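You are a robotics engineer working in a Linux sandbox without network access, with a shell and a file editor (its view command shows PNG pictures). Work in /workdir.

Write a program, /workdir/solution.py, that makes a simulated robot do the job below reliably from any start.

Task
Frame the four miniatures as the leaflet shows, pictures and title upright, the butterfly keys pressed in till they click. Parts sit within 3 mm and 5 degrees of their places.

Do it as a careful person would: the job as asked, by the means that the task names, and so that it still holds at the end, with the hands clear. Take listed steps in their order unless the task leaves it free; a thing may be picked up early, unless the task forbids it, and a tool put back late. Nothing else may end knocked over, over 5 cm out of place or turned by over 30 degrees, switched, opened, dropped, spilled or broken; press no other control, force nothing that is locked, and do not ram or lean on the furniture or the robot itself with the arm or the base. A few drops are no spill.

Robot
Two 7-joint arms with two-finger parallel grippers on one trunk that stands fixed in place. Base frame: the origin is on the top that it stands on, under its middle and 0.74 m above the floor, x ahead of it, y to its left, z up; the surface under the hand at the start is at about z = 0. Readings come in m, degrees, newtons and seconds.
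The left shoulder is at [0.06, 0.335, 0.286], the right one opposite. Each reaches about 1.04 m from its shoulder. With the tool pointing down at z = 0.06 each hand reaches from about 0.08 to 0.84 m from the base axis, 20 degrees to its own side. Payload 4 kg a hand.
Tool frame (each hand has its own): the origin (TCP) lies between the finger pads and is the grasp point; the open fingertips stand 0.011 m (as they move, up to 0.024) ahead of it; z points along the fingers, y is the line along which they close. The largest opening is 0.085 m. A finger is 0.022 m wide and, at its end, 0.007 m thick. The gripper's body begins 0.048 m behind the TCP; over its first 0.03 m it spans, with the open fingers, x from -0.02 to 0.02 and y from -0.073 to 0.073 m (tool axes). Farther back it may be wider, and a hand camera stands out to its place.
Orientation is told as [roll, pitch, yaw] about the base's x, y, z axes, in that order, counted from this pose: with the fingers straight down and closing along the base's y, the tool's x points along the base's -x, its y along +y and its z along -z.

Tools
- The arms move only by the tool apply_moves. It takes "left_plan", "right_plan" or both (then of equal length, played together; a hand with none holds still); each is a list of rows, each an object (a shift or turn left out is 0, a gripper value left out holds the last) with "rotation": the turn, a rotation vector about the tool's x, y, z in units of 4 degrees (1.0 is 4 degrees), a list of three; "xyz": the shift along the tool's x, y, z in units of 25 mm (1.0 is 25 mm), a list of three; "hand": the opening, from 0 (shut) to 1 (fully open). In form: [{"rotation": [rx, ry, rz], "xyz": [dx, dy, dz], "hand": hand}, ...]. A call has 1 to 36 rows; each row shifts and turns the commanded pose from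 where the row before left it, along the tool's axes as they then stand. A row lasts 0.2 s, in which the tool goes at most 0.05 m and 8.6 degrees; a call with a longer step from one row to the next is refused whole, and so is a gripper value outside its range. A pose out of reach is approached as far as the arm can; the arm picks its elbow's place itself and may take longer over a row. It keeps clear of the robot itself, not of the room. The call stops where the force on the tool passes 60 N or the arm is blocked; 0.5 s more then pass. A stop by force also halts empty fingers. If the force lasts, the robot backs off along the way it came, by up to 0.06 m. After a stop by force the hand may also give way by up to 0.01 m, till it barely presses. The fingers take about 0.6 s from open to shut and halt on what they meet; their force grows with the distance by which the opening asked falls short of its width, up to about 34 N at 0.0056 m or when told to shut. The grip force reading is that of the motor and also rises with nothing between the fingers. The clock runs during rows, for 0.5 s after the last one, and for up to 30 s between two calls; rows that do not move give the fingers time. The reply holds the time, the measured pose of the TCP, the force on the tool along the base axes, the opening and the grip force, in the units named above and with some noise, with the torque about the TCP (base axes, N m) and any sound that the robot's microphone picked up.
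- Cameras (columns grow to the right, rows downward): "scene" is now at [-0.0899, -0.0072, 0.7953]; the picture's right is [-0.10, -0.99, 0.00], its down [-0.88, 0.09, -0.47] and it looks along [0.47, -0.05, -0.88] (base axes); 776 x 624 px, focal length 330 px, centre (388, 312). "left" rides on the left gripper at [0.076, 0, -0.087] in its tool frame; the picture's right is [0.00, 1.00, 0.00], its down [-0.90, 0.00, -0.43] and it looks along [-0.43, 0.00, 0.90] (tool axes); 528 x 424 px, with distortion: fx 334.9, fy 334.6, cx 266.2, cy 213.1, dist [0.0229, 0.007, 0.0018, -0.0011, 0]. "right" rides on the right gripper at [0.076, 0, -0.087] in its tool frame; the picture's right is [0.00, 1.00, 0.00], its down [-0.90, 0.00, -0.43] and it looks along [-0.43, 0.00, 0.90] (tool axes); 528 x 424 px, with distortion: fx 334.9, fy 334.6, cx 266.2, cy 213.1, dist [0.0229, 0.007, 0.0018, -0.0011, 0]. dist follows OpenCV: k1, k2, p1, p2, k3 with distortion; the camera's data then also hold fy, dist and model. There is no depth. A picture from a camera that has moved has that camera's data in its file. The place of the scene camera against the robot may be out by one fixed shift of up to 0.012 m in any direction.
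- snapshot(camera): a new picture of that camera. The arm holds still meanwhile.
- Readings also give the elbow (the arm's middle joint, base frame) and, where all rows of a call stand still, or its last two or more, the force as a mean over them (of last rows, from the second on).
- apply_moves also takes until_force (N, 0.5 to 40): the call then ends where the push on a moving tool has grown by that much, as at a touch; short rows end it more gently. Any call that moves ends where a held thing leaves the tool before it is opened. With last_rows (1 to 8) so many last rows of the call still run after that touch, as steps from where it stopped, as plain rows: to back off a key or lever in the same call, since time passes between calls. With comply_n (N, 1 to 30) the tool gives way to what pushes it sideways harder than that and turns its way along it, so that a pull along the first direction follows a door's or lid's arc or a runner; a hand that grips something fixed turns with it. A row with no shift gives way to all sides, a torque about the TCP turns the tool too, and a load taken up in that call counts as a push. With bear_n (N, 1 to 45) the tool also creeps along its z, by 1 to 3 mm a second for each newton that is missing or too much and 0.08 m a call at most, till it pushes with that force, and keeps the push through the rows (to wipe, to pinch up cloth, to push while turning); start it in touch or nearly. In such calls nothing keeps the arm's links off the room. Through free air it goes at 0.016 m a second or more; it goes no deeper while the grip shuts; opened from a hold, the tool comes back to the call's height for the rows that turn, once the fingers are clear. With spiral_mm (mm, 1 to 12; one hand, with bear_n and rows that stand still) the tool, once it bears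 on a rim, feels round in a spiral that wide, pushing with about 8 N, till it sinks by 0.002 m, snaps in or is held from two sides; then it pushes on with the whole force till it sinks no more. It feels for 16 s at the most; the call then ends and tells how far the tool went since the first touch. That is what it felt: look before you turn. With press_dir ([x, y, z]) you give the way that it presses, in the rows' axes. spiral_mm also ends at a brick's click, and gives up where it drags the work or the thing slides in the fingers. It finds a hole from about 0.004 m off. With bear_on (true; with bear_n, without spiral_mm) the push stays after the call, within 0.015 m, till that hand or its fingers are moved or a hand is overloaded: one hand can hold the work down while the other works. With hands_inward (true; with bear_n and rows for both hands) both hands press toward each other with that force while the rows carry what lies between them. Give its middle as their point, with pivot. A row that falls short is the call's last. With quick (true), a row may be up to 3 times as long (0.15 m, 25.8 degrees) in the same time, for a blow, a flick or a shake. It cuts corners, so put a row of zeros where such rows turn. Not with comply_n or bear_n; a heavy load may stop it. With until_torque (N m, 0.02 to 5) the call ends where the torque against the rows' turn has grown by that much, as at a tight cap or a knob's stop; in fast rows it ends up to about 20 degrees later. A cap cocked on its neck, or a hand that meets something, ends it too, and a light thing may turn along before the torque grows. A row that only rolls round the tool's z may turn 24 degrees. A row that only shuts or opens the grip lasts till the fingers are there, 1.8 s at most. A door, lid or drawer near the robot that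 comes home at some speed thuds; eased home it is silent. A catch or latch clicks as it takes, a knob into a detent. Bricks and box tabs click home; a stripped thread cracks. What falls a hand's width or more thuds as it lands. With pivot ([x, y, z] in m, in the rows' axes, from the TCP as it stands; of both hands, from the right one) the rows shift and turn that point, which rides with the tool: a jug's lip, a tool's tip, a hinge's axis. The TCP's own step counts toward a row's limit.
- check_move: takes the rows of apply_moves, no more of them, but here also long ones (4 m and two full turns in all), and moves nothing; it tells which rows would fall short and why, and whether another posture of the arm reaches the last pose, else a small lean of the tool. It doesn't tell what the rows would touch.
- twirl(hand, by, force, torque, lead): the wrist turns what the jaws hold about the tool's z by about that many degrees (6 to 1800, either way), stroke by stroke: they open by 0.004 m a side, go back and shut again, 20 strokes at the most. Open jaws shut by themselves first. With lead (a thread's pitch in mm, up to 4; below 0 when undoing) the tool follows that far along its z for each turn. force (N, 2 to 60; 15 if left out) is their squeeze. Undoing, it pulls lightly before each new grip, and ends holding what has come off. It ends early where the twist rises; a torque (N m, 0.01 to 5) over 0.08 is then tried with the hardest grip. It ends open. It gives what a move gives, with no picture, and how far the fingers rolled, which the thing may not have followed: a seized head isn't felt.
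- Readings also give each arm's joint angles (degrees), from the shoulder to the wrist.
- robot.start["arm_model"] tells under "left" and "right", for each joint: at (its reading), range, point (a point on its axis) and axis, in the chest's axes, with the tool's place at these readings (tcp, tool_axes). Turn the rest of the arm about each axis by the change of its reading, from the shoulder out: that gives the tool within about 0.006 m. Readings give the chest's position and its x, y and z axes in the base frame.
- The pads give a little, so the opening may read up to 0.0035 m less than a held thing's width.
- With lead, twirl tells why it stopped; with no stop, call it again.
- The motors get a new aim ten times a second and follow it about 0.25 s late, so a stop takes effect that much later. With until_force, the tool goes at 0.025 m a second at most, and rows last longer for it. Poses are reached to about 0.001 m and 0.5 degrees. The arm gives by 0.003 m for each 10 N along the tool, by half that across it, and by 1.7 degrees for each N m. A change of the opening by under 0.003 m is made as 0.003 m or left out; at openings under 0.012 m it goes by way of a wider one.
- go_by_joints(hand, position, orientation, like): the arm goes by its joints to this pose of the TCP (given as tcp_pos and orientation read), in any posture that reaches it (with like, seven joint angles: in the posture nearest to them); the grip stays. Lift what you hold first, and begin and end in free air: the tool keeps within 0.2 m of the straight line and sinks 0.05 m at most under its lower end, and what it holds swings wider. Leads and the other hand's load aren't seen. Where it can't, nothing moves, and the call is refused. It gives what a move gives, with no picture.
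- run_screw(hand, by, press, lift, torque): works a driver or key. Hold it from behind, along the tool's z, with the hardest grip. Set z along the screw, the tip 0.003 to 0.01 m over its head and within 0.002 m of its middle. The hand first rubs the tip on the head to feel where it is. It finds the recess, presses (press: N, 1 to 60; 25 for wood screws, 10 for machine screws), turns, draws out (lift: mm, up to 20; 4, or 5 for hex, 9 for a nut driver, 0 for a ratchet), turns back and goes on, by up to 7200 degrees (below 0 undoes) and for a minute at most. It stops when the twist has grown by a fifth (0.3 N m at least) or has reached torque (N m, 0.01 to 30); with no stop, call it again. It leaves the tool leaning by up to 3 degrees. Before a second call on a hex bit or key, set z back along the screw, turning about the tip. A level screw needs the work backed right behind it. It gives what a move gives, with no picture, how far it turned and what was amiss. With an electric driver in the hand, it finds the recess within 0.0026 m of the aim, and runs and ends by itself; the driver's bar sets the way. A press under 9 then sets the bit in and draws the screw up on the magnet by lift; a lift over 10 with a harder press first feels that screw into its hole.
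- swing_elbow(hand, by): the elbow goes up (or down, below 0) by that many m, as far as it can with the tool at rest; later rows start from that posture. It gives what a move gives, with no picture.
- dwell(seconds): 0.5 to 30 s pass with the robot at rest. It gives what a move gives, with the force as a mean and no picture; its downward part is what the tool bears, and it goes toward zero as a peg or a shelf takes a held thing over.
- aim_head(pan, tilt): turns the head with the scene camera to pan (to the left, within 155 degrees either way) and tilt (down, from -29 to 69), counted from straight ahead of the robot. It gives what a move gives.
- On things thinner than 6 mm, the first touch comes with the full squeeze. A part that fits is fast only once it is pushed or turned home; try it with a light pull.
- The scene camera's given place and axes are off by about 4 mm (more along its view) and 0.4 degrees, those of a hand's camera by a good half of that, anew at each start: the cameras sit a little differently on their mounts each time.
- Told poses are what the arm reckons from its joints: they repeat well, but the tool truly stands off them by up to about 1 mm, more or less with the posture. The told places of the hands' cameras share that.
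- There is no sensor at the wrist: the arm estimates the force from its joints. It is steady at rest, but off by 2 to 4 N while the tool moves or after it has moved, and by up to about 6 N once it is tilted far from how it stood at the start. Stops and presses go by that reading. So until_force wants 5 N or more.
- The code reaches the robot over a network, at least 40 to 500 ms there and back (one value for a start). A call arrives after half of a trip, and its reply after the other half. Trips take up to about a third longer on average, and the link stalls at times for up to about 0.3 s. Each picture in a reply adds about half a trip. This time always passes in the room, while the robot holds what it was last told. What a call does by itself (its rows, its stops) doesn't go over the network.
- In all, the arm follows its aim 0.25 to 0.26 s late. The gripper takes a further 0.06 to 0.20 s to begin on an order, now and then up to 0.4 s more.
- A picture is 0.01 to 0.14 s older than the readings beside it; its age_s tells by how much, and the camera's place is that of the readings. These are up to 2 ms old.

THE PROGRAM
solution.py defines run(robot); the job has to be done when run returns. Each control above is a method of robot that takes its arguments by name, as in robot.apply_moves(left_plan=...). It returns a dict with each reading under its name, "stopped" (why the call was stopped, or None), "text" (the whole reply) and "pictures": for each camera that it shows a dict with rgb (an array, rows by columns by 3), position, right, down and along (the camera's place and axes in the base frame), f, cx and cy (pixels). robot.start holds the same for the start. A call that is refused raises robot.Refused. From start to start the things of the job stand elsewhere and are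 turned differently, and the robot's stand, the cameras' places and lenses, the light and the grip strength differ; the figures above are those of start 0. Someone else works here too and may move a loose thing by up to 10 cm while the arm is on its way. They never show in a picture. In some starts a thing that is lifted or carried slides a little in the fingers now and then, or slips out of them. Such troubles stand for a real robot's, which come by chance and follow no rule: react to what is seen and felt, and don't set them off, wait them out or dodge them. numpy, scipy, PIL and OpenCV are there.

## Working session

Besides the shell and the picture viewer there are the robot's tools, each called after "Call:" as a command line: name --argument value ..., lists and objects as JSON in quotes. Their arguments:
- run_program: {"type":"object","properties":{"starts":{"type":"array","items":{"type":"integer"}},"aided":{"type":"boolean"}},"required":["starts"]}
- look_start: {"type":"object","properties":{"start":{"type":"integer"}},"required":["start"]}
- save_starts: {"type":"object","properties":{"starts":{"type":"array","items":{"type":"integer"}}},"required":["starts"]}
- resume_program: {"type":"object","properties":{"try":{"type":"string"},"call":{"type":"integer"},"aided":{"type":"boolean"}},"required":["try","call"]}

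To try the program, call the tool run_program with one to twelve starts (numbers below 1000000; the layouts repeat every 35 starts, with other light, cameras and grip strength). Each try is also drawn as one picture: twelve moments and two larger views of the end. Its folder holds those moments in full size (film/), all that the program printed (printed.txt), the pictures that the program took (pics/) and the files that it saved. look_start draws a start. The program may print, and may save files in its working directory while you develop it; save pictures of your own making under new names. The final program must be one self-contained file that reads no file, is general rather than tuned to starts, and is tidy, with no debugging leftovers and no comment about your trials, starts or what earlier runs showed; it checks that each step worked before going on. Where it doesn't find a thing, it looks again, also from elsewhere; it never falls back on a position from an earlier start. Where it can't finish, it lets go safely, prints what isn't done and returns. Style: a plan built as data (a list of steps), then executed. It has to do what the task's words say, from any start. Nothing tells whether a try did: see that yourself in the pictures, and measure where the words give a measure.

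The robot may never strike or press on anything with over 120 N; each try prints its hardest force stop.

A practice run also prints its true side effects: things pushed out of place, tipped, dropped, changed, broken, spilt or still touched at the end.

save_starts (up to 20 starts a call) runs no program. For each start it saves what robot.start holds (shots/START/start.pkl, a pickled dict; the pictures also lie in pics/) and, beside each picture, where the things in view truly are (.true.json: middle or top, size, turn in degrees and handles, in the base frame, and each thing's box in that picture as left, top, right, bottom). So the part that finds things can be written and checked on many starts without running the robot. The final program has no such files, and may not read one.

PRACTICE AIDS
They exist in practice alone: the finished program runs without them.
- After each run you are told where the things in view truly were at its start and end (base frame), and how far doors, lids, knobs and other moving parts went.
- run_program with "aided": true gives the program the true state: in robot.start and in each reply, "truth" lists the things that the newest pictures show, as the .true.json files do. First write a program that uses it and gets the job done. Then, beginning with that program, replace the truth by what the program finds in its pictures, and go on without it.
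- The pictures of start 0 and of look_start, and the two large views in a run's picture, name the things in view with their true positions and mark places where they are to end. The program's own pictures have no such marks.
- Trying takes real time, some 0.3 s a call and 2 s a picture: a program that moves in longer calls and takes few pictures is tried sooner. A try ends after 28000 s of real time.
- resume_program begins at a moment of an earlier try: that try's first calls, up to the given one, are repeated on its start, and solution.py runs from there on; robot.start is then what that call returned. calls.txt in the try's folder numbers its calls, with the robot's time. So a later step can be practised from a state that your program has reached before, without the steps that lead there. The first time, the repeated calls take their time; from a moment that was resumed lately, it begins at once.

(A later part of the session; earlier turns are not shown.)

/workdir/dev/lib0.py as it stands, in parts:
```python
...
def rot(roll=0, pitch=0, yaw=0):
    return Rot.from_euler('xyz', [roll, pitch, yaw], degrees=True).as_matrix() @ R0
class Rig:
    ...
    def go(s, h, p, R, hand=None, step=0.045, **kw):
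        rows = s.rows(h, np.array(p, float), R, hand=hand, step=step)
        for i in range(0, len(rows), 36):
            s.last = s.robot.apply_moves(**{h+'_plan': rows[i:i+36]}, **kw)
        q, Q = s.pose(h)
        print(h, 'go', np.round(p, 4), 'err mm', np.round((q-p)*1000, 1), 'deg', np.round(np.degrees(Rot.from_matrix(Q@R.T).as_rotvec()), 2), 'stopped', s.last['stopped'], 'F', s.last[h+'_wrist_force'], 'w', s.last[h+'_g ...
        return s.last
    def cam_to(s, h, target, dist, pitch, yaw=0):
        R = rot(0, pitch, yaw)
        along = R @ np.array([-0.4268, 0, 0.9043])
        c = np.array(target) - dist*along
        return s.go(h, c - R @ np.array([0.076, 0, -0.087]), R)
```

Call:
run_program --starts '[0]' --aided true

```text
start 0: the program ran to its end; ended at 52 s after 25 calls; force stops 0; side effects: none; picture: runs/003_start0/film.png
truly, at the start (base frame, m): green miniature painting middle [0.5, 0.204, 0.006], turned 154.0 degrees; yellow miniature painting middle [0.542, -0.34, 0.006], turned -61.0 degrees; red miniature painting middle [0.27, -0.239, 0.006], turned -54.0 degrees; blue miniature painting middle [0.451, 0.112, 0.006], turned -3.0 degrees; pinned moulding middle [0.285, -0.487, 0.016], turned -1.0 degrees; moulding middle [0.298, 0.22, 0.011], turned -19.0 degrees; moulding middle [0.435, -0.419, 0.011], turned -3.0 degrees; moulding middle [0.243, 0.35, 0.011], turned 165.0 degrees; title plate middle [0.431, -0.284, 0.005], turned 77.0 degrees; butterfly key middle [0.158, -0.1, 0.007], turned 141.0 degrees; butterfly key middle [0.516, 0.008, 0.007], turned -53.0 degrees; butterfly key middle [0.091, 0.067, 0.007], turned 67.0 degrees; butterfly key middle [0.234, 0.103, 0.007], turned 133.0 degrees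; leaflet middle [0.672, -0.054, 0.133], turned -90.0 degrees; frame back middle [0.345, -0.07, 0.015], turned -90.0 degrees; shut pencil case middle [0.365, 0.485, 0.017], turned -82.0 degrees
truly, at the end (base frame, m): green miniature painting middle [0.5, 0.204, 0.006], turned 154.0 degrees; yellow miniature painting middle [0.542, -0.34, 0.006], turned -61.0 degrees; red miniature painting middle [0.27, -0.239, 0.006], turned -54.0 degrees; blue miniature painting middle [0.451, 0.112, 0.006], turned -3.0 degrees; pinned moulding middle [0.285, -0.487, 0.016], turned -1.0 degrees; moulding middle [0.298, 0.22, 0.011], turned -19.0 degrees; moulding middle [0.435, -0.419, 0.011], turned -3.0 degrees; moulding middle [0.243, 0.35, 0.011], turned 165.0 degrees; title plate middle [0.431, -0.284, 0.005], turned 77.0 degrees; butterfly key middle [0.158, -0.1, 0.007], turned 141.0 degrees; butterfly key middle [0.516, 0.008, 0.007], turned -53.0 degrees; butterfly key middle [0.091, 0.067, 0.007], turned 67.0 degrees; butterfly key middle [0.234, 0.103, 0.007], turned 133.0 degrees; frame back middle [0.345, -0.07, 0.015], turned -90.0 degrees; sketchbook middle [0.355, -0.625, 0.009], turned -95.0 degrees; masking tape roll middle [0.675, -0.64, 0.012], turned -90.0 degrees
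 [-0.9  1.2 -2.2] deg [-0.3 -0.8 -0.3] stopped None F [-0.6, 0.5, 0.5] w 0.0851 t 21.5 pics [] [-3.2, 28.3, -67.1, 99.8, 28.5, 70.7, 108.4]
right go [ 0.3757 -0.07    0.204 ] err mm [ 0.2  0.7 -0.1] deg [ 0.09  0.4  -0.24] stopped None F [-1.3, -0.3, 0.5] w 0.0851 t 23.1 pics [] [-1.4, 50.2, -62.7, 81.7, 22.1, 87.0, 119.4]
right go [ 0.3271 -0.07    0.1269] err mm [-0.5 -0.7  0.4] deg [ 0.  -0.2  0.3] stopped None F [-1.1, -0.6, 0.0] w 0.0851 t 24.7 pics [] [5.1, 35.6, -56.7, 114.5, 38.9, 51.1, 97.2]
right go [ 0.2777 -0.1     0.0727] err mm [-0.8  0.5  0.9] deg [0.  0.  0.2] stopped None F [0.3, 0.6, -0.6] w 0.0851 t 26.0 pics [] [10.6, 35.8, -49.8, 127.6, 47.3, 37.4, 85.0]
right go [ 0.4387 -0.284   0.0627] err mm [-0.2 -0.1 -0.5] deg [ 0.1  0.1 -0.2] stopped None F [-1.1, 0.2, -0.8] w 0.0851 t 28.8 pics [] [-27.3, 43.9, -50.7, 116.4, 49.9, 44.4, 125.4]
right go [ 0.2756 -0.487   0.1099] err mm [ 1.1 -0.7  0.8] deg [-0.2  0.  -0.2] stopped None F [-1.3, 0.3, -1.8] w 0.0851 t 31.5 pics [] [-85.3, 31.4, -66.8, 133.3, 45.2, 42.8, 165.4]
right go [ 0.2849 -0.4878  0.0918] err mm [-3.3  1.1  5.1] deg [  0.    0.  -20.5] stopped None F [-0.7, 1.4, -0.8] w 0.0851 t 35.1 pics [] [-73.5, 94.6, -124.1, 133.9, 68.3, 117.4, 175.2]
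right go [ 0.2793 -0.5193  0.0843] err mm [ 1.2 32.7 12.6] deg [-23.58   8.7  -20.17] stopped None F [0.4, 1.8, -0.5] w 0.0851 t 36.0 pics [] [-73.7, 94.6, -124.2, 134.1, 68.1, 117.3, 175.1]
right go [ 0.2842 -0.487   0.0918] err mm [0.5 0.4 0.1] deg [0.3 0.1 0.1] stopped None F [-0.1, 1.8, -0.6] w 0.0851 t 38.5 pics [] [-82.3, 80.0, -107.6, 133.4, 70.3, 95.4, 126.4]
right go [ 0.2849 -0.4862  0.0918] err mm [ 0.2 -0.7  0.4] deg [-0.43  0.13 -0.1 ] stopped None F [0.0, -0.8, -2.1] w 0.0851 t 41.5 pics [] [-85.3, 67.8, -97.4, 133.6, 69.1, 80.4, 51.9]
right go [ 0.362  -0.42    0.0646] err mm [-0.3  1.1 -0.2] deg [0.3 0.  0.4] stopped None F [0.2, 0.2, -0.2] w 0.0851 t 44.4 pics [] [-63.9, 79.6, -98.1, 128.1, 76.7, 89.6, 115.5]
left go [0.528  0.008  0.0556] err mm [-0.2  1.5  0.5] deg [0. 0. 0.] stopped None F [-0.3, -0.7, -1.4] w 0.0851 t 48.4 pics [] [13.0, 57.7, -43.2, 77.5, 41.5, 61.0, 117.2]
left go [0.463  0.112  0.0546] err mm [ 0.3 -1.3 -1.1] deg [0.  0.1 0. ] stopped None F [0.0, 0.7, -1.4] w 0.0851 t 50.6 pics [] [1.4, 48.3, -43.6, 101.7, 43.5, 48.4, 114.0]
left go [0.246  0.103  0.0556] err mm [-0.6  1.1  1.1] deg [ 0.  -0.3  0. ] stopped None F [2.1, 0.0, 0.7] w 0.0851 t 52.3 pics [] [21.0, 33.2, -39.9, 133.1, 47.9, 28.6, 79.8]
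```

```bash
cd /workdir; ls -R runs/003_start0; head -c 5000 runs/003_start0/printed.txt; cat runs/003_start0/calls.txt | head -40
```

```text
runs/003_start0:
calls.txt
film
film.png
pics
printed.txt
solution.py

runs/003_start0/film:
00_0s.png
01_6s.png
02_11s.png
03_11s.png
04_18s.png
05_23s.png
06_29s.png
07_35s.png
08_41s.png
09_41s.png
10_48s.png
11_52s.png

runs/003_start0/pics:
000_left.json
000_left.png
000_right.json
000_right.png
000_scene.json
000_scene.png
004_right.json
004_right.png
dict_keys(['stopped', 'text', 'time_s', 'left_tcp_pos', 'left_orientation', 'left_wrist_force', 'left_torque', 'left_grip_width', 'left_finger_force', 'left_joint angles', 'left_elbow', 'right_tcp_pos', 'right_orientation', 'right_wrist_force', 'right_torque', 'right_grip_width', 'right_finger_force', 'right_joint angles', 'right_elbow', 'chest position', 'chest axes', 'head pan, tilt', 'truth', 'pictures', 'arm_model'])
['Refused', 'start']
left go [0.35 0.35 0.3 ] err mm [-0.5  0.2  0.1] deg [-0.1 -0.   0.1] stopped None F [0.8, -0.4, -0.9] w 0.0851 t 3.7 pics [] [-86.9, 7.9, -89.1, 107.6, 8.2, 72.5, 175.2]
right go [ 0.4535 -0.054   0.3078] err mm [-0.4  0.2 -0.2] deg [-0.17 -0.    0.1 ] stopped None F [-0.4, 0.1, -0.4] w 0.0851 t 5.7 pics [] [5.1, 18.6, -57.2, 101.4, 48.6, 60.6, 99.3]
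time_s: 5.7
left_tcp_pos: [0.3496, 0.35, 0.3002]
left_orientation: [0.0, 0.0, 0.1]
left_wrist_force: [0.8, -0.4, -0.9]
left_torque: [0.2, -0.06, -0.08]
left_grip_width: 0.0851
left_finger_force: 0.1
left_joint angles: [-86.8, 7.8, -89.0, 107.6, 8.2, 72.5, 175.2]
left_elbow: [0.051, 0.3822, 0.704]
right_tcp_pos: [0.4531, -0.0538, 0.3076]
right_orientation: [-0.2, -30.0, 0.2]
right_wrist_force: [-0.4, 0.1, -0.4]
right_torque: [0.07, 0.05, -0.2]
right_grip_width: 0.0851
right_finger_force: 0.0
right_joint angles: [5.1, 18.6, -57.2, 101.4, 48.6, 60.6, 99.3]
right_elbow: [0.189, -0.327, 0.6859]
right joints allow a turn about the tool's z of: [290.0, -90.0]
chest position: [-0.0002, -0.0, 0.2859]
chest axes: [[1.0, 0.0, 0.0], [0.0, 1.0, 0.0], [0.0, 0.0, 1.0]]
head pan, tilt: [-5.9, 62.1]
dict_keys(['stopped', 'text', 'time_s', 'left_tcp_pos', 'left_orientation', 'left_wrist_force', 'left_torque', 'left_grip_width', 'left_finger_force', 'left_joint angles', 'left_elbow', 'right_tcp_pos', 'right_orientation', 'right_wrist_force', 'right_torque', 'right_grip_width', 'right_finger_force', 'right_joint angles', 'right_elbow', "right joints allow a turn about the tool's z of", 'chest position', 'chest axes', 'head pan, tilt', 'truth', 'pictures'])
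taken
dict_keys(['stopped', 'text', 'taken', 'truth', 'pictures'])
right go [ 0.5614 -0.19    0.1352] err mm [-0.1 -0.2 -0.7] deg [-0.   0.1  0.1] stopped None F [0.4, -1.1, -1.1] w 0.0851 t 8.2 pics [] [-6.0, 33.6, -39.0, 116.4, 81.4, 31.8, 86.0]
right go [ 0.6264 -0.19    0.2552] err mm [-0.2  0.4  0.9] deg [ 0.52  0.1  -0.2 ] stopped None F [-1.6, 0.0, -1.4] w 0.0851 t 9.8 pics [] [-16.4, 32.3, -54.1, 95.2, 55.7, 48.1, 119.7]
right go [ 0.5614 -0.1     0.1352] err mm [ 0.6 -0.7 -1.2] deg [-0.17 -0.4   0.1 ] stopped None F [1.3, 0.5, 0.7] w 0.0851 t 11.3 pics [] [6.1, 38.4, -40.8, 108.9, 78.8, 41.4, 81.5]
right go [ 0.6264 -0.1     0.2552] err mm [ 0.5 -0.4  0.1] deg [-0.   0.2  0.3] stopped None F [0.2, 1.8, -0.3] w 0.0851 t 13.1 pics [] [-1.1, 35.8, -50.1, 87.9, 57.8, 54.7, 112.7]
right go [ 0.5614 -0.01    0.1352] err mm [-0.1  0.6 -0.5] deg [-0.09 -0.1  -0.35] stopped None F [0.4, -0.6, -1.3] w 0.0851 t 14.7 pics [] [17.9, 43.7, -40.4, 97.3, 73.6, 49.7, 82.0]
right go [ 0.6264 -0.01    0.2552] err mm [ 0.9 -1.  -0.2] deg [ 0.   0.3 -0.1] stopped None F [-0.2, 0.4, -0.9] w 0.0851 t 16.2 pics [] [12.7, 41.2, -46.9, 77.0, 59.2, 62.0, 108.4]
right go [0.5614 0.08   0.1352] err mm [ 0.4  0.4 -0.3] deg [-0.26 -0.4   0.05] stopped None F [-0.5, 1.0, -1.1] w 0.0851 t 17.8 pics [] [28.5, 49.9, -39.4, 83.3, 70.3, 56.9, 84.9]
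right go [0.6264 0.08   0.2552] err mm [ 0.3 -0.4  0.5] deg [0.43 0.6  0.35] stopped None F [0.4, -1.2, -0.7] w 0.0851 t 19.3 pics [] [24.7, 48.3, -45.7, 62.1, 60.6, 69.6, 108.5]
right go [ 0.35 -0.07  0.25] err mm [-0.9  1.2 -2.2] deg [-0.3 -0.8 -0.3] stopped None F [-0.6, 0.5, 0.5] w 0.0851 t 21.5 pics [] [-3.2, 28.3, -67.1, 99.8, 28.5, 70.7, 108.4]
right go [ 0.3757 -0.07    0.204 ] err mm [ 0.2  0.7 -0.1] deg [ 0.09  0.4  -0.24] stopped None F [-1.3, -0.3, 0.5] w 0.0851 t 23.1 pics [] [-1.4, 50.2, -62.7, 81.7, 22.1, 87.0, 119.4]
right go [ 0.3271 -0.07    0.1269] err mm [-0.5 -0.7  0.4] deg [ 0.  -0.2  0.3] stopped None F [-1.1, -0.6, 0.0] w 0.0851 t 24.7 pics [] [5.1, 35.6, -56.7, 114.5, 38.9, 51.1, 97.2]
right go [ 0.2777 -0.1     0.0727] err mm [-0.8  0.5  0.9] deg [0.  0.  0.2] stopped None F [0.3, 0.6, -0.6] w 0.0851 t 26.0 pics [] [10.6, 35.8, -49.8, 127.6, 47.3, 37.4, 85.0]
right go [ 0.4387 -0.284   0.0627] err mm [-0.2 -0.1 -0.5] deg [ 0.1  0.1 -0.2] stopped None F [-1.1, 0.2, -0.8] w 0.0851 t 28.8 pics [] [-27.3, 43.9, -50.7, 116.4, 49.9, 44.4, 125.4]
right go [ 0.2756 -0.487   0.1099] err mm [ 1.1 -0.7  0.8] deg [-0.2  0.  -0.2] stopped None F [-1.3, 0.3, -1.8] w 0.0851 t 31.5 pics [] [-85.3, 31.4, -66.8, 133.3, 45.2, 42.8, 165.4]
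right go [ 0.2849 -0.4878  0.0918] err mm [-3.3  1.1  5.1] deg [  0.    0.  -20.5] stopped None F [-0.7, 1.4, -0.8] w 0.0851 t 35.1 pics [] [-73.5, 94.6, -124.1, 133.9, 68.3, 117.4, 175.2]
right go [ 0.2793 -0.5193  0.0843] err mm [ 1.2 32.7 12.6] deg [-23.58   8.7  -20.17] stopped None F [0.4, 1.8, -0.5] w 0.0851 t 36.0 pics [] [-71 3.7 s apply_moves
2 5.7 s apply_moves
3 5.9 s snapshot
4 8.2 s apply_moves
5 9.8 s apply_moves
6 11.3 s apply_moves
7 13.1 s apply_moves
8 14.7 s apply_moves
9 16.2 s apply_moves
10 17.8 s apply_moves
11 19.3 s apply_moves
12 21.5 s apply_moves
13 23.1 s apply_moves
14 24.7 s apply_moves
15 26.0 s apply_moves
16 28.8 s apply_moves
17 31.5 s apply_moves
18 35.1 s apply_moves
19 36.0 s apply_moves
20 38.5 s apply_moves
21 41.5 s apply_moves
22 44.4 s apply_moves
23 48.4 s apply_moves
24 50.6 s apply_moves
25 52.3 s apply_moves
```

```bash
cd /workdir; cat dev/lib0.py > solution.py; cat >> solution.py <<'EOF'
def run(robot):
    g = Rig(robot)
    def look(h, *a):
        g.cam_to(h, *a); robot.snapshot(camera=h)
    g.go('left', [0.35, 0.3, 0.3], rot())
    look('right', [0.64, -0.054, 0.14], 0.33, -30)
    for y in (-0.19, -0.1, -0.01, 0.08):
        for x, z in ((0.60, 0.07), (0.665, 0.19)):
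            look('right', [x, y, z], 0.16, -30)
    g.go('right', [0.35, -0.07, 0.25], rot())
    look('right', [0.345, -0.07, 0.015], 0.25, 25)
    look('right', [0.345, -0.07, 0.015], 0.22, 0)
    look('right', [0.28, -0.1, 0.015], 0.14, 0)
    look('right', [0.431, -0.284, 0.005], 0.14, 0)
    look('right', [0.285, -0.487, 0.016], 0.2, 0)
    look('right', [0.285, -0.487, 0.016], 0.18, 0, -90)
    look('right', [0.285, -0.487, 0.016], 0.16, -30, -90)
    look('right', [0.285, -0.487, 0.016], 0.18, 0, 0)
    look('right', [0.37, -0.45, 0.016], 0.14, 0, 0)
    look('right', [0.435, -0.419, 0.016], 0.18, 0, -90)
    look('right', [0.435, -0.419, 0.016], 0.16, -30, -90)
    g.go('right', [0.45, -0.35, 0.25], rot())
    look('left', [0.516, 0.008, 0.007], 0.13, 0)
    look('left', [0.451, 0.112, 0.006], 0.14, 0)
    look('left', [0.234, 0.103, 0.007], 0.13, 0)
    look('left', [0.298, 0.22, 0.011], 0.18, 0, -90)
    look('left', [0.298, 0.22, 0.011], 0.16, -30, -90)
EOF
```

```text
(no output)
```

Call:
run_program --starts '[0]' --aided true

```text
start 0: the program ran to its end; ended at 72 s after 53 calls; force stops 0; side effects: none; picture: runs/004_start0/film.png
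truly, at the start (base frame, m): green miniature painting middle [0.5, 0.204, 0.006], turned 154.0 degrees; yellow miniature painting middle [0.542, -0.34, 0.006], turned -61.0 degrees; red miniature painting middle [0.27, -0.239, 0.006], turned -54.0 degrees; blue miniature painting middle [0.451, 0.112, 0.006], turned -3.0 degrees; pinned moulding middle [0.285, -0.487, 0.016], turned -1.0 degrees; moulding middle [0.298, 0.22, 0.011], turned -19.0 degrees; moulding middle [0.435, -0.419, 0.011], turned -3.0 degrees; moulding middle [0.243, 0.35, 0.011], turned 165.0 degrees; title plate middle [0.431, -0.284, 0.005], turned 77.0 degrees; butterfly key middle [0.158, -0.1, 0.007], turned 141.0 degrees; butterfly key middle [0.516, 0.008, 0.007], turned -53.0 degrees; butterfly key middle [0.091, 0.067, 0.007], turned 67.0 degrees; butterfly key middle [0.234, 0.103, 0.007], turned 133.0 degrees; leaflet middle [0.672, -0.054, 0.133], turned -90.0 degrees; frame back middle [0.345, -0.07, 0.015], turned -90.0 degrees; shut pencil case middle [0.365, 0.485, 0.017], turned -82.0 degrees
truly, at the end (base frame, m): green miniature painting middle [0.5, 0.204, 0.006], turned 154.0 degrees; yellow miniature painting middle [0.542, -0.34, 0.006], turned -61.0 degrees; red miniature painting middle [0.27, -0.239, 0.006], turned -54.0 degrees; blue miniature painting middle [0.451, 0.112, 0.006], turned -3.0 degrees; pinned moulding middle [0.285, -0.487, 0.016], turned -1.0 degrees; moulding middle [0.298, 0.22, 0.011], turned -19.0 degrees; moulding middle [0.435, -0.419, 0.011], turned -3.0 degrees; moulding middle [0.243, 0.35, 0.011], turned 165.0 degrees; title plate middle [0.431, -0.284, 0.005], turned 77.0 degrees; butterfly key middle [0.158, -0.1, 0.007],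 turned 141.0 degrees; butterfly key middle [0.516, 0.008, 0.007], turned -53.0 degrees; butterfly key middle [0.091, 0.067, 0.007], turned 67.0 degrees; butterfly key middle [0.234, 0.103, 0.007], turned 133.0 degrees; shut pencil case middle [0.365, 0.485, 0.017], turned -82.0 degrees; frame back middle [0.345, -0.07, 0.015], turned -90.0 degrees; sketchbook middle [0.355, -0.625, 0.009], turned -95.0 degrees
.5, 42.8, 125.3]
right go [ 0.2756 -0.487   0.1099] err mm [-0.4  0.9  0.8] deg [ 0.1 -0.1  0. ] stopped None F [0.5, 0.4, -1.2] w 0.0851 t 33.4 pics [] [-85.4, 30.8, -66.2, 133.6, 44.2, 42.1, 166.8]
right go [ 0.285  -0.4862  0.0918] err mm [ 0.7 -0.3 -0.7] deg [-0.2  0.  -0.1] stopped None F [1.3, -0.6, -0.7] w 0.0851 t 37.0 pics [] [-65.3, 24.3, -38.9, 134.1, 31.4, 30.1, 91.1]
right go [ 0.285  -0.4648  0.0698] err mm [1.4 0.3 0.7] deg [0.3  0.17 0.  ] stopped None F [-0.6, -0.6, -0.7] w 0.0851 t 42.8 pics [] [-42.8, 70.8, -85.9, 145.1, 76.7, 101.4, -9.9]
right go [ 0.2842 -0.487   0.0918] err mm [  2.2  22.6 -21.3] deg [-23.88 -23.61 -87.66] stopped None F [-2.2, -0.6, 0.1] w 0.0851 t 44.1 pics [] [-42.1, 70.8, -85.4, 145.1, 76.6, 101.5, -10.5]
right go [ 0.3862 -0.45    0.0556] err mm [-0.2 -0.4 -0.5] deg [0.5 0.3 0.3] stopped None F [-2.6, 1.0, -1.7] w 0.0851 t 47.8 pics [] [-65.7, 84.8, -99.5, 122.3, 80.0, 94.9, 122.9]
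right go [ 0.435  -0.4182  0.0918] err mm [-0.1  0.2 -0.2] deg [-0.4  0.  -0.3] stopped None F [-0.1, 0.4, -2.2] w 0.0851 t 51.5 pics [] [-58.4, 72.4, -93.1, 114.0, 72.9, 86.0, 34.2]
right go [ 0.435  -0.3968  0.0698] err mm [ 0.5 -0.1  0.5] deg [0.2 0.  0.2] stopped None F [-0.6, -0.3, -0.4] w 0.0851 t 53.6 pics [] [-30.0, 67.0, -74.9, 116.6, 79.7, 96.5, 9.1]
right go [ 0.45 -0.35  0.25] err mm [-0.6  0.2 -0.3] deg [ 0.1 -0.1 -0.3] stopped None F [-0.3, -1.1, -3.3] w 0.0851 t 57.1 pics [] [-49.0, 60.8, -107.7, 99.3, 57.8, 100.4, 121.7]
left go [0.5365 0.008  0.0376] err mm [ 0.3  1.5 -0.4] deg [0.1 0.  0. ] stopped None F [-0.1, -1.0, -1.1] w 0.0851 t 60.6 pics [] [21.3, 54.7, -24.1, 76.7, 24.5, 53.7, 129.0]
left go [0.4672 0.112  0.0456] err mm [-0.  -1.5 -1.1] deg [0.1 0.  0. ] stopped None F [1.2, -0.2, -0.5] w 0.0851 t 63.2 pics [] [12.8, 43.5, -23.7, 101.7, 25.4, 40.2, 129.5]
left go [0.2545 0.103  0.0376] err mm [-0.6  0.7  0.7] deg [ 0.  -0.2  0.1] stopped None F [0.7, -1.0, -0.2] w 0.0851 t 65.4 pics [] [37.6, 31.4, -15.6, 133.5, 27.7, 17.9, 102.4]
left go [0.298  0.2208 0.0868] err mm [ 2.  -0.6 -1.6] deg [-0.4  0.2 -0.5] stopped None F [-1.0, 0.0, -1.0] w 0.0851 t 69.3 pics [] [-27.1, 47.2, -78.0, 135.7, 62.7, 53.2, 175.7]
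left go [0.298  0.2422 0.0648] err mm [ 2.  -3.5  9.7] deg [10.1  -0.41 -0.33] stopped stopped in row 4 (left hand): the arm was blocked (upper arm on something outside); the commanded pose is now the measured one F [-0.2, 0.5, -2.3] w 0.0851 t 71.5 pics [] [-49.2, 84.7, -105.4, 141.9, 76.2, 75.3, 176.2]
```

```bash
cd /workdir; ls runs/004_start0/pics/*.png; cat > dev/mont.py <<'EOF'
import sys, cv2, numpy as np
# usage: mont.py out cols scale flip files...
out, cols, sc, flip = sys.argv[1], int(sys.argv[2]), float(sys.argv[3]), int(sys.argv[4])
ims=[]
for f in sys.argv[5:]:
    im=cv2.imread(f)
    if flip: im=im[::-1,::-1]
    im=cv2.resize(im,None,fx=sc,fy=sc,interpolation=cv2.INTER_CUBIC if sc>1 else cv2.INTER_AREA)
    cv2.putText(im,'/'.join(f.split('/')[-3::2]),(4,14),0,0.45,(0,255,255),1)
    ims.append(im)
h=max(i.shape[0] for i in ims); w=max(i.shape[1] for i in ims)
W=np.zeros((h*((len(ims)+cols-1)//cols),w*cols,3),np.uint8)
for i,im in enumerate(ims): W[h*(i//cols):h*(i//cols)+im.shape[0],w*(i%cols):w*(i%cols)+im.shape[1]]=im
cv2.imwrite(out,W)
EOF
P=runs/004_start0/pics; F=($(ls $P/*.png | tail -n +4)); python3 dev/mont.py /tmp/a.png 1 2.5 1 ${F[0]}; python3 dev/mont.py /tmp/b.png 2 1.7 1 ${F[8]} ${F[6]} ${F[4]} ${F[2]};  python3 dev/mont.py /tmp/c.png 2 1.7 1 ${F[7]} ${F[5]} ${F[3]} ${F[1]}
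```

```text
runs/004_start0/pics/000_left.png
runs/004_start0/pics/000_right.png
runs/004_start0/pics/000_scene.png
runs/004_start0/pics/003_right.png
runs/004_start0/pics/006_right.png
runs/004_start0/pics/008_right.png
runs/004_start0/pics/010_right.png
runs/004_start0/pics/013_right.png
runs/004_start0/pics/015_right.png
runs/004_start0/pics/017_right.png
runs/004_start0/pics/020_right.png
runs/004_start0/pics/022_right.png
runs/004_start0/pics/026_right.png
runs/004_start0/pics/028_right.png
runs/004_start0/pics/030_right.png
runs/004_start0/pics/033_right.png
runs/004_start0/pics/035_right.png
runs/004_start0/pics/038_right.png
runs/004_start0/pics/041_right.png
runs/004_start0/pics/043_right.png
runs/004_start0/pics/046_right.png
runs/004_start0/pics/048_right.png
runs/004_start0/pics/051_right.png
runs/004_start0/pics/055_left.png
runs/004_start0/pics/057_left.png
runs/004_start0/pics/059_left.png
runs/004_start0/pics/062_left.png
runs/004_start0/pics/065_left.png
```

View /tmp/a.png

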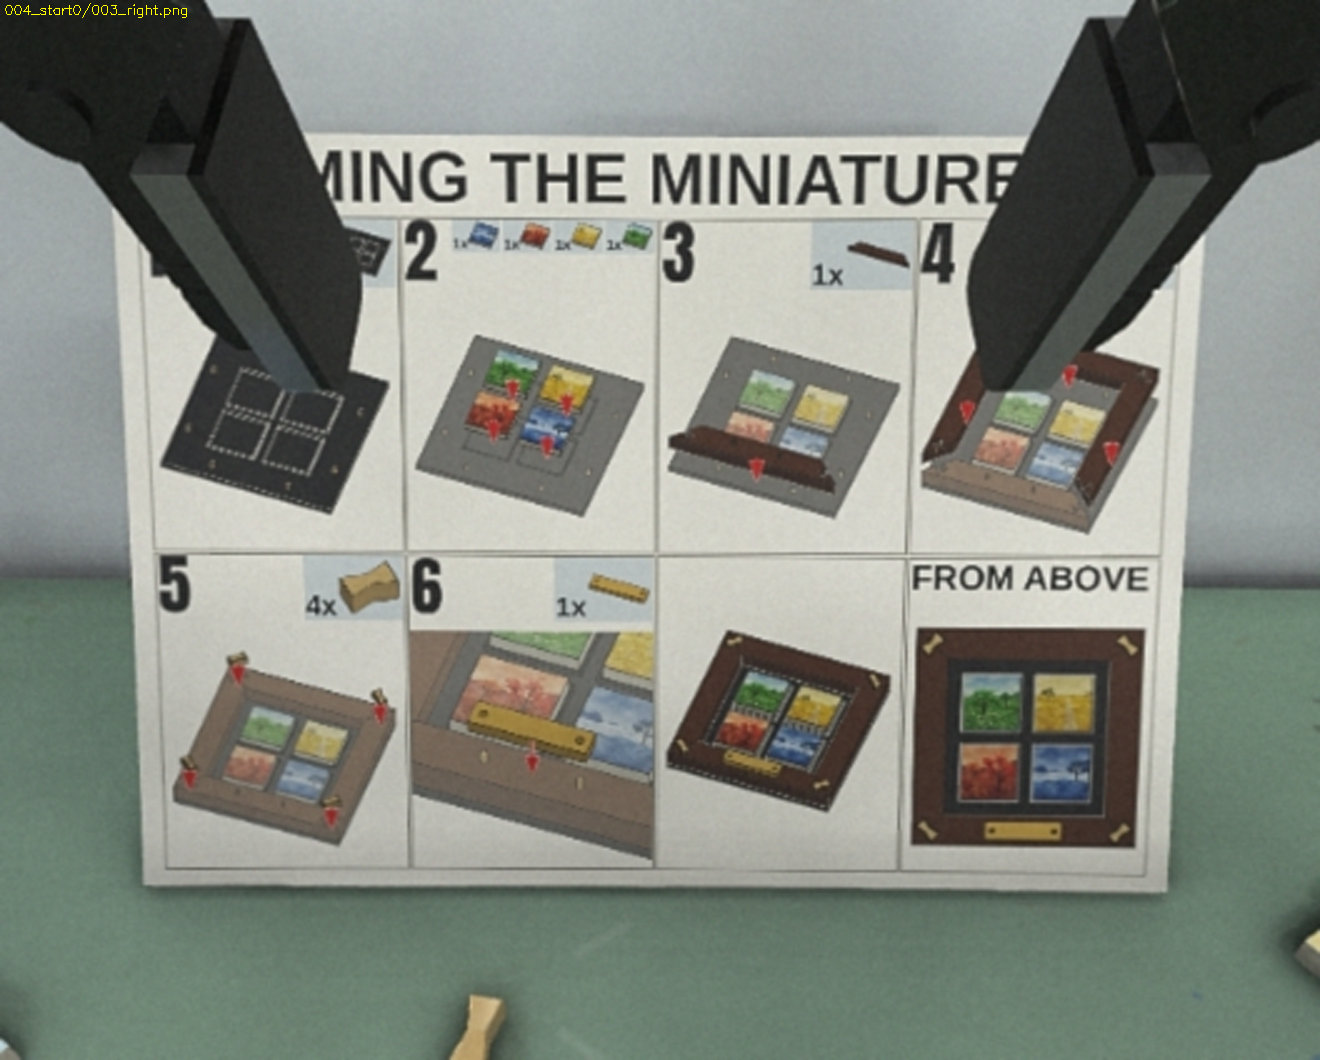

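View /tmp/b.png

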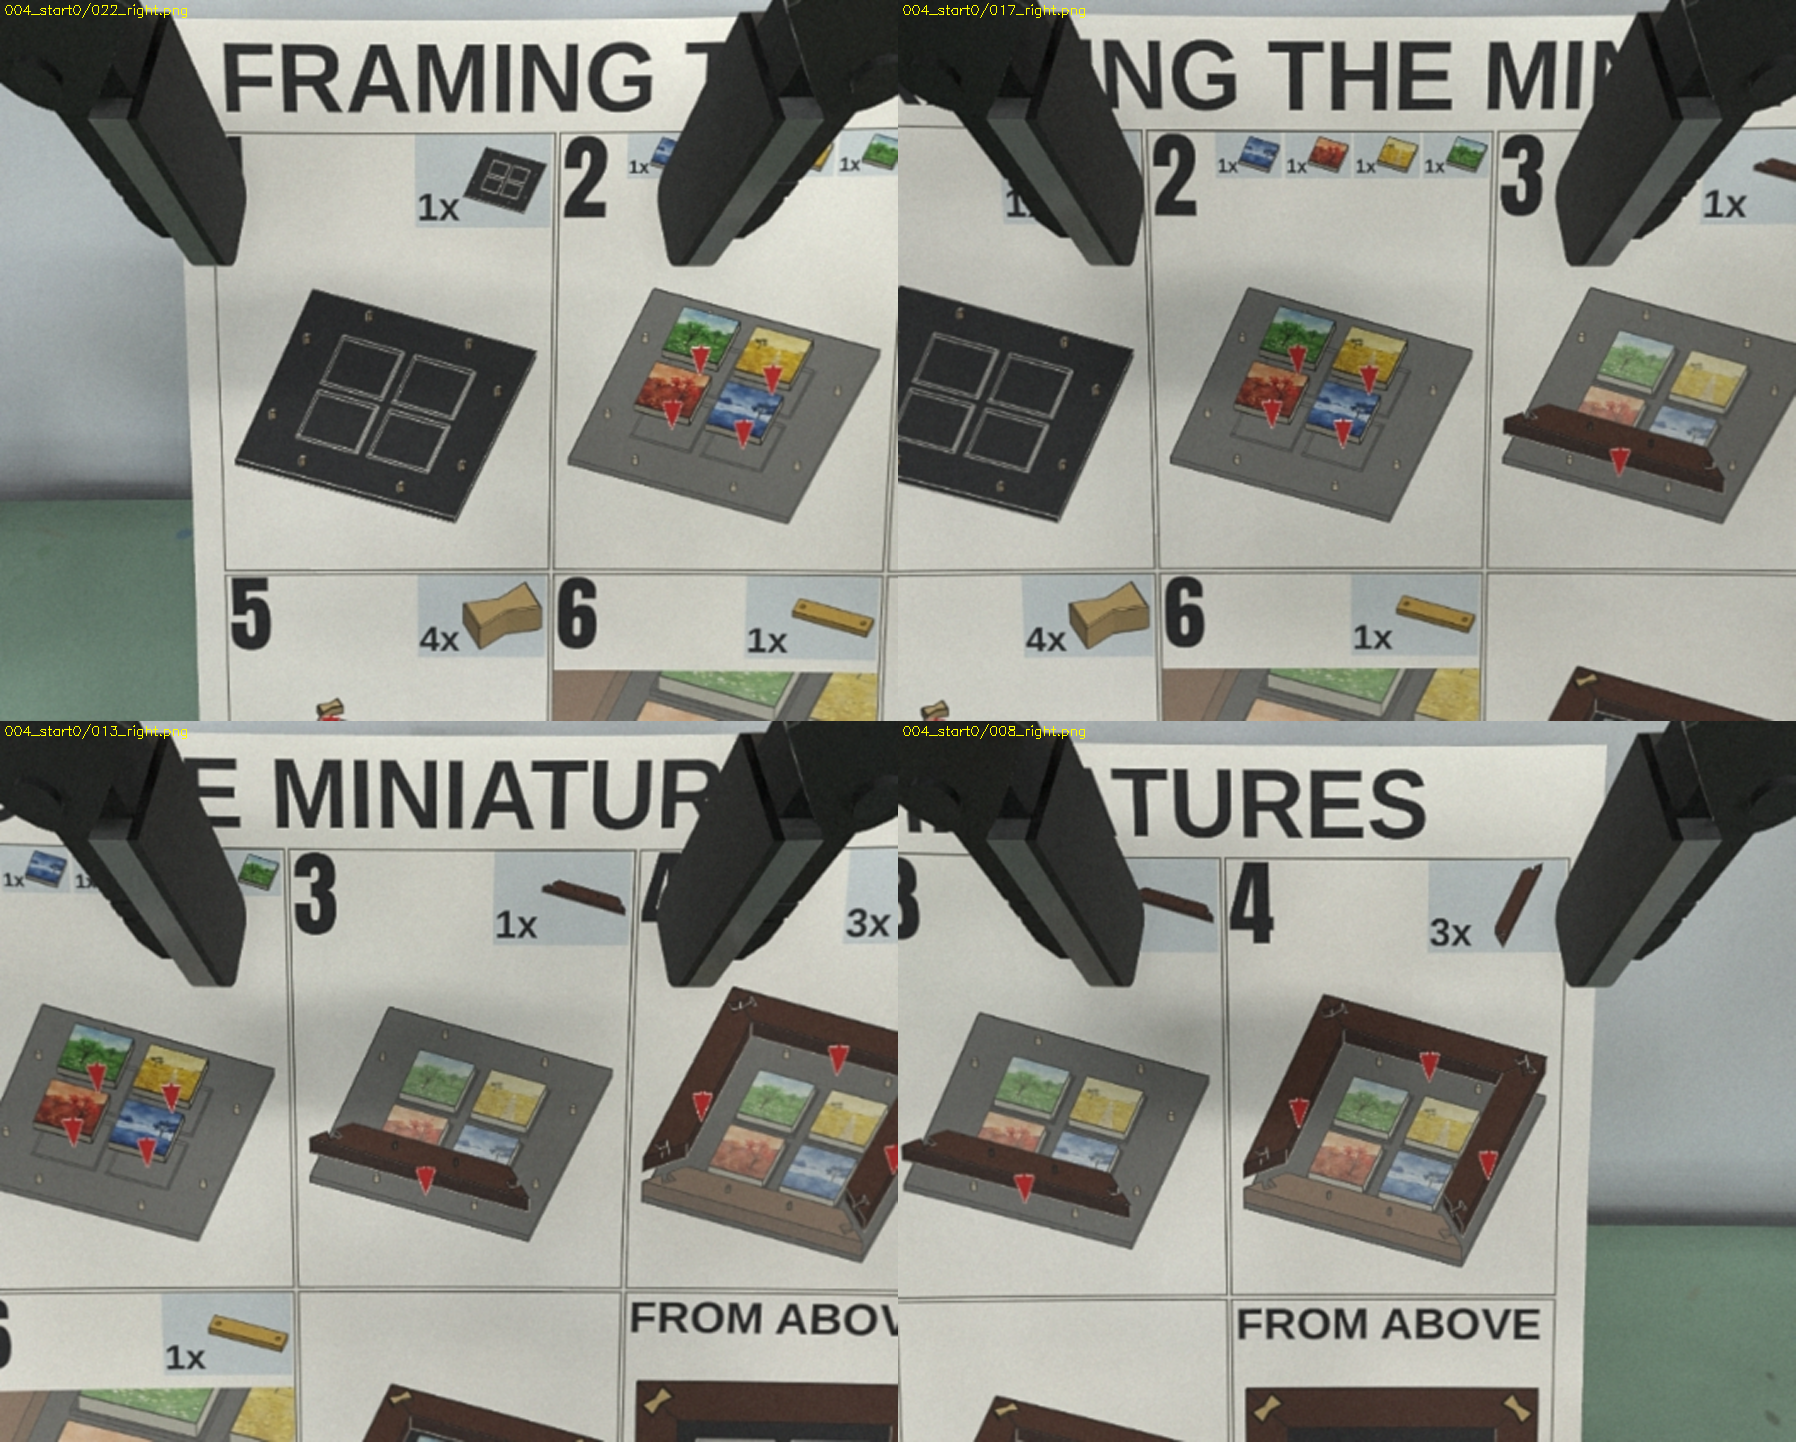

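View /tmp/c.png

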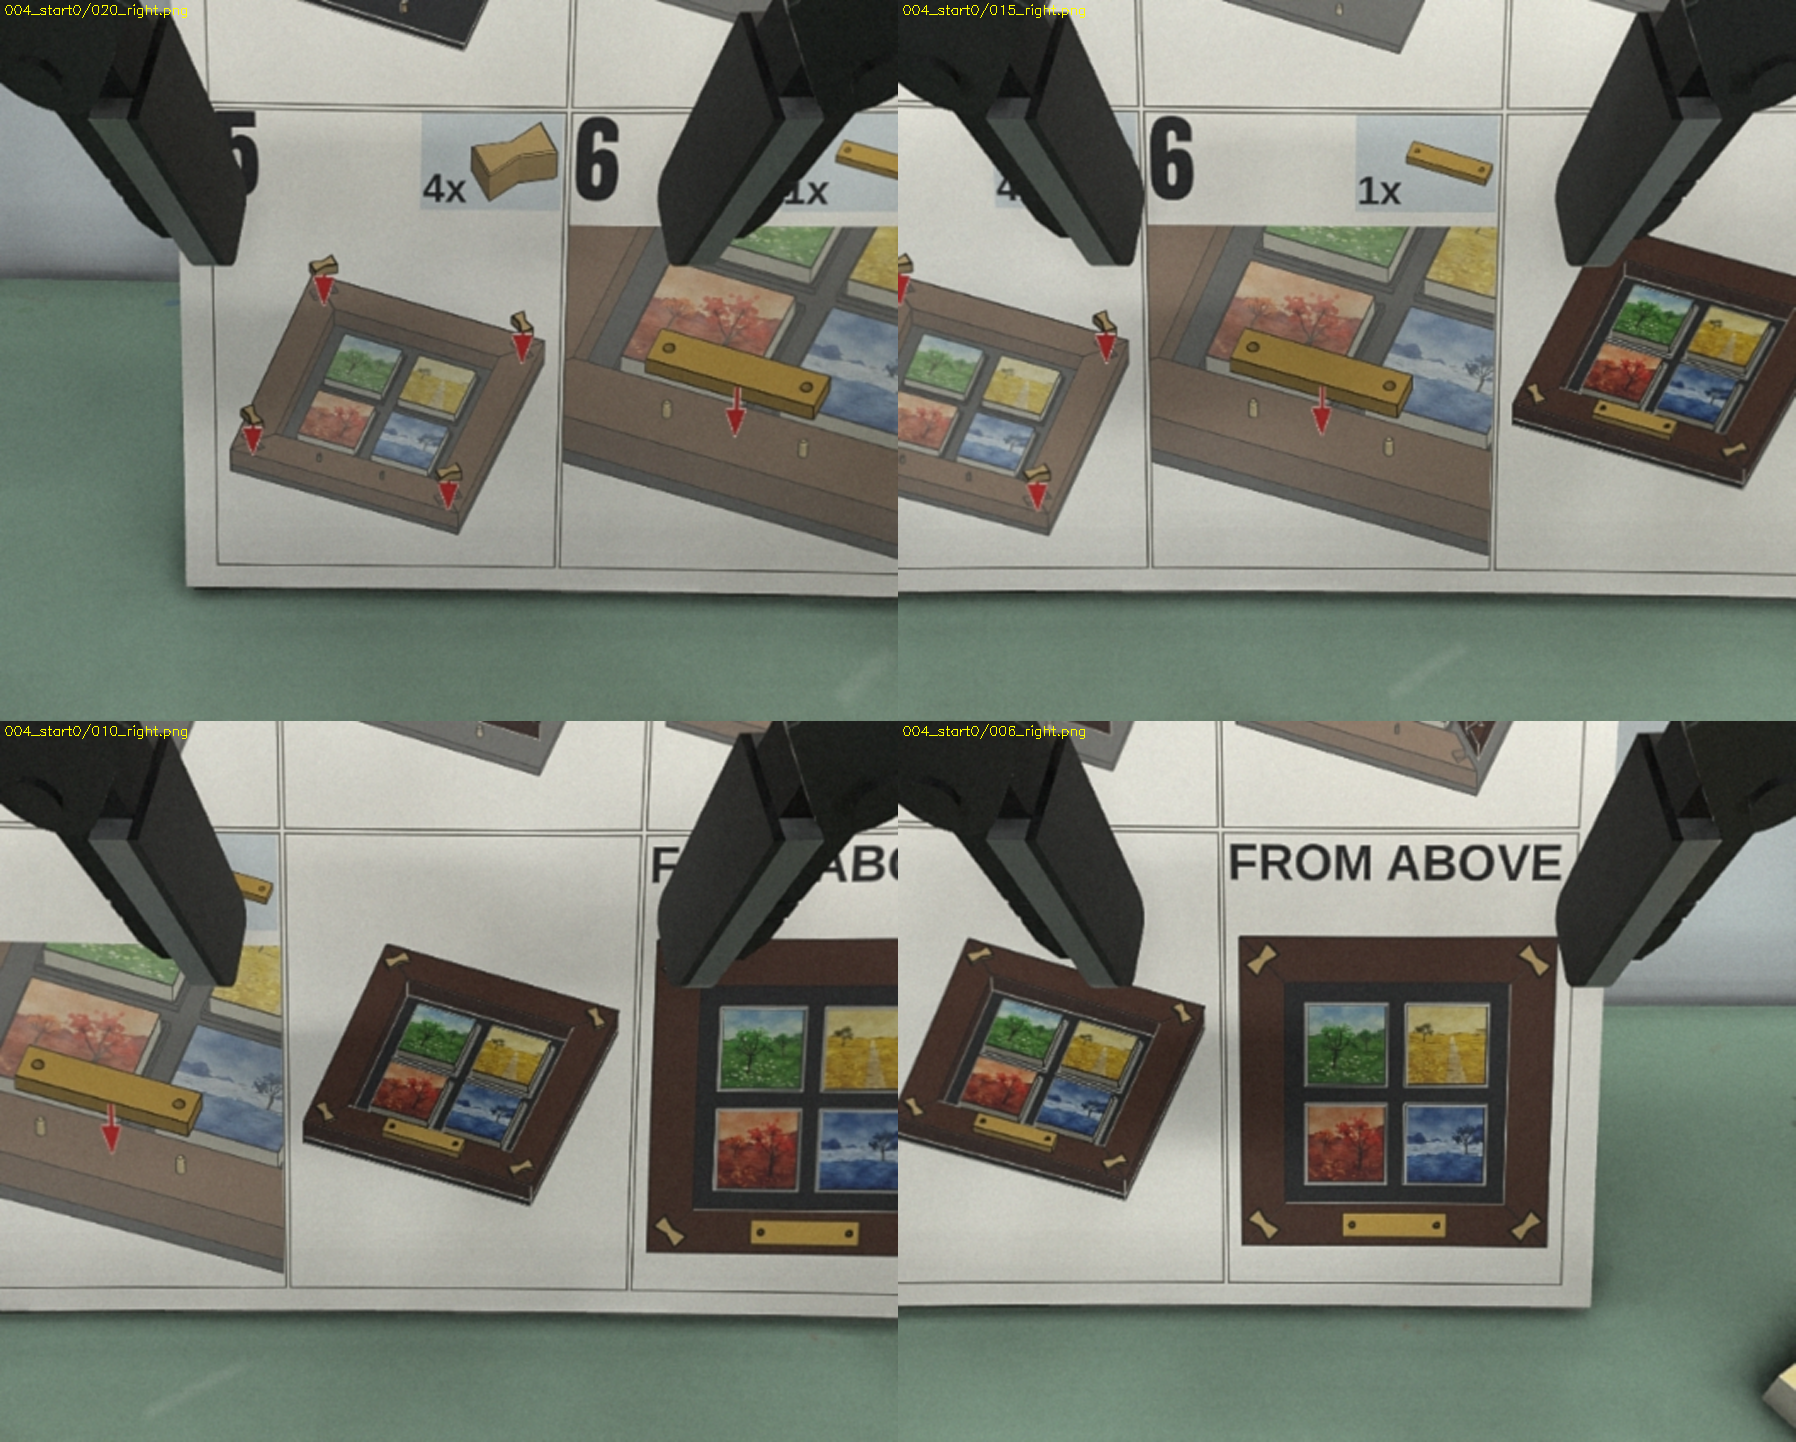

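```bash
cd /workdir; P=runs/004_start0/pics; python3 dev/mont.py /tmp/a.png 2 1.7 1 $P/026_right.png $P/028_right.png $P/030_right.png $P/033_right.png;  python3 dev/mont.py /tmp/b.png 2 1.7 1 $P/035_right.png $P/038_right.png $P/041_right.png $P/046_right.png; python3 dev/mont.py /tmp/c.png 2 1.7 1 $P/051_right.png $P/055_left.png $P/057_left.png $P/065_left.png
```

```text
(no output)
```

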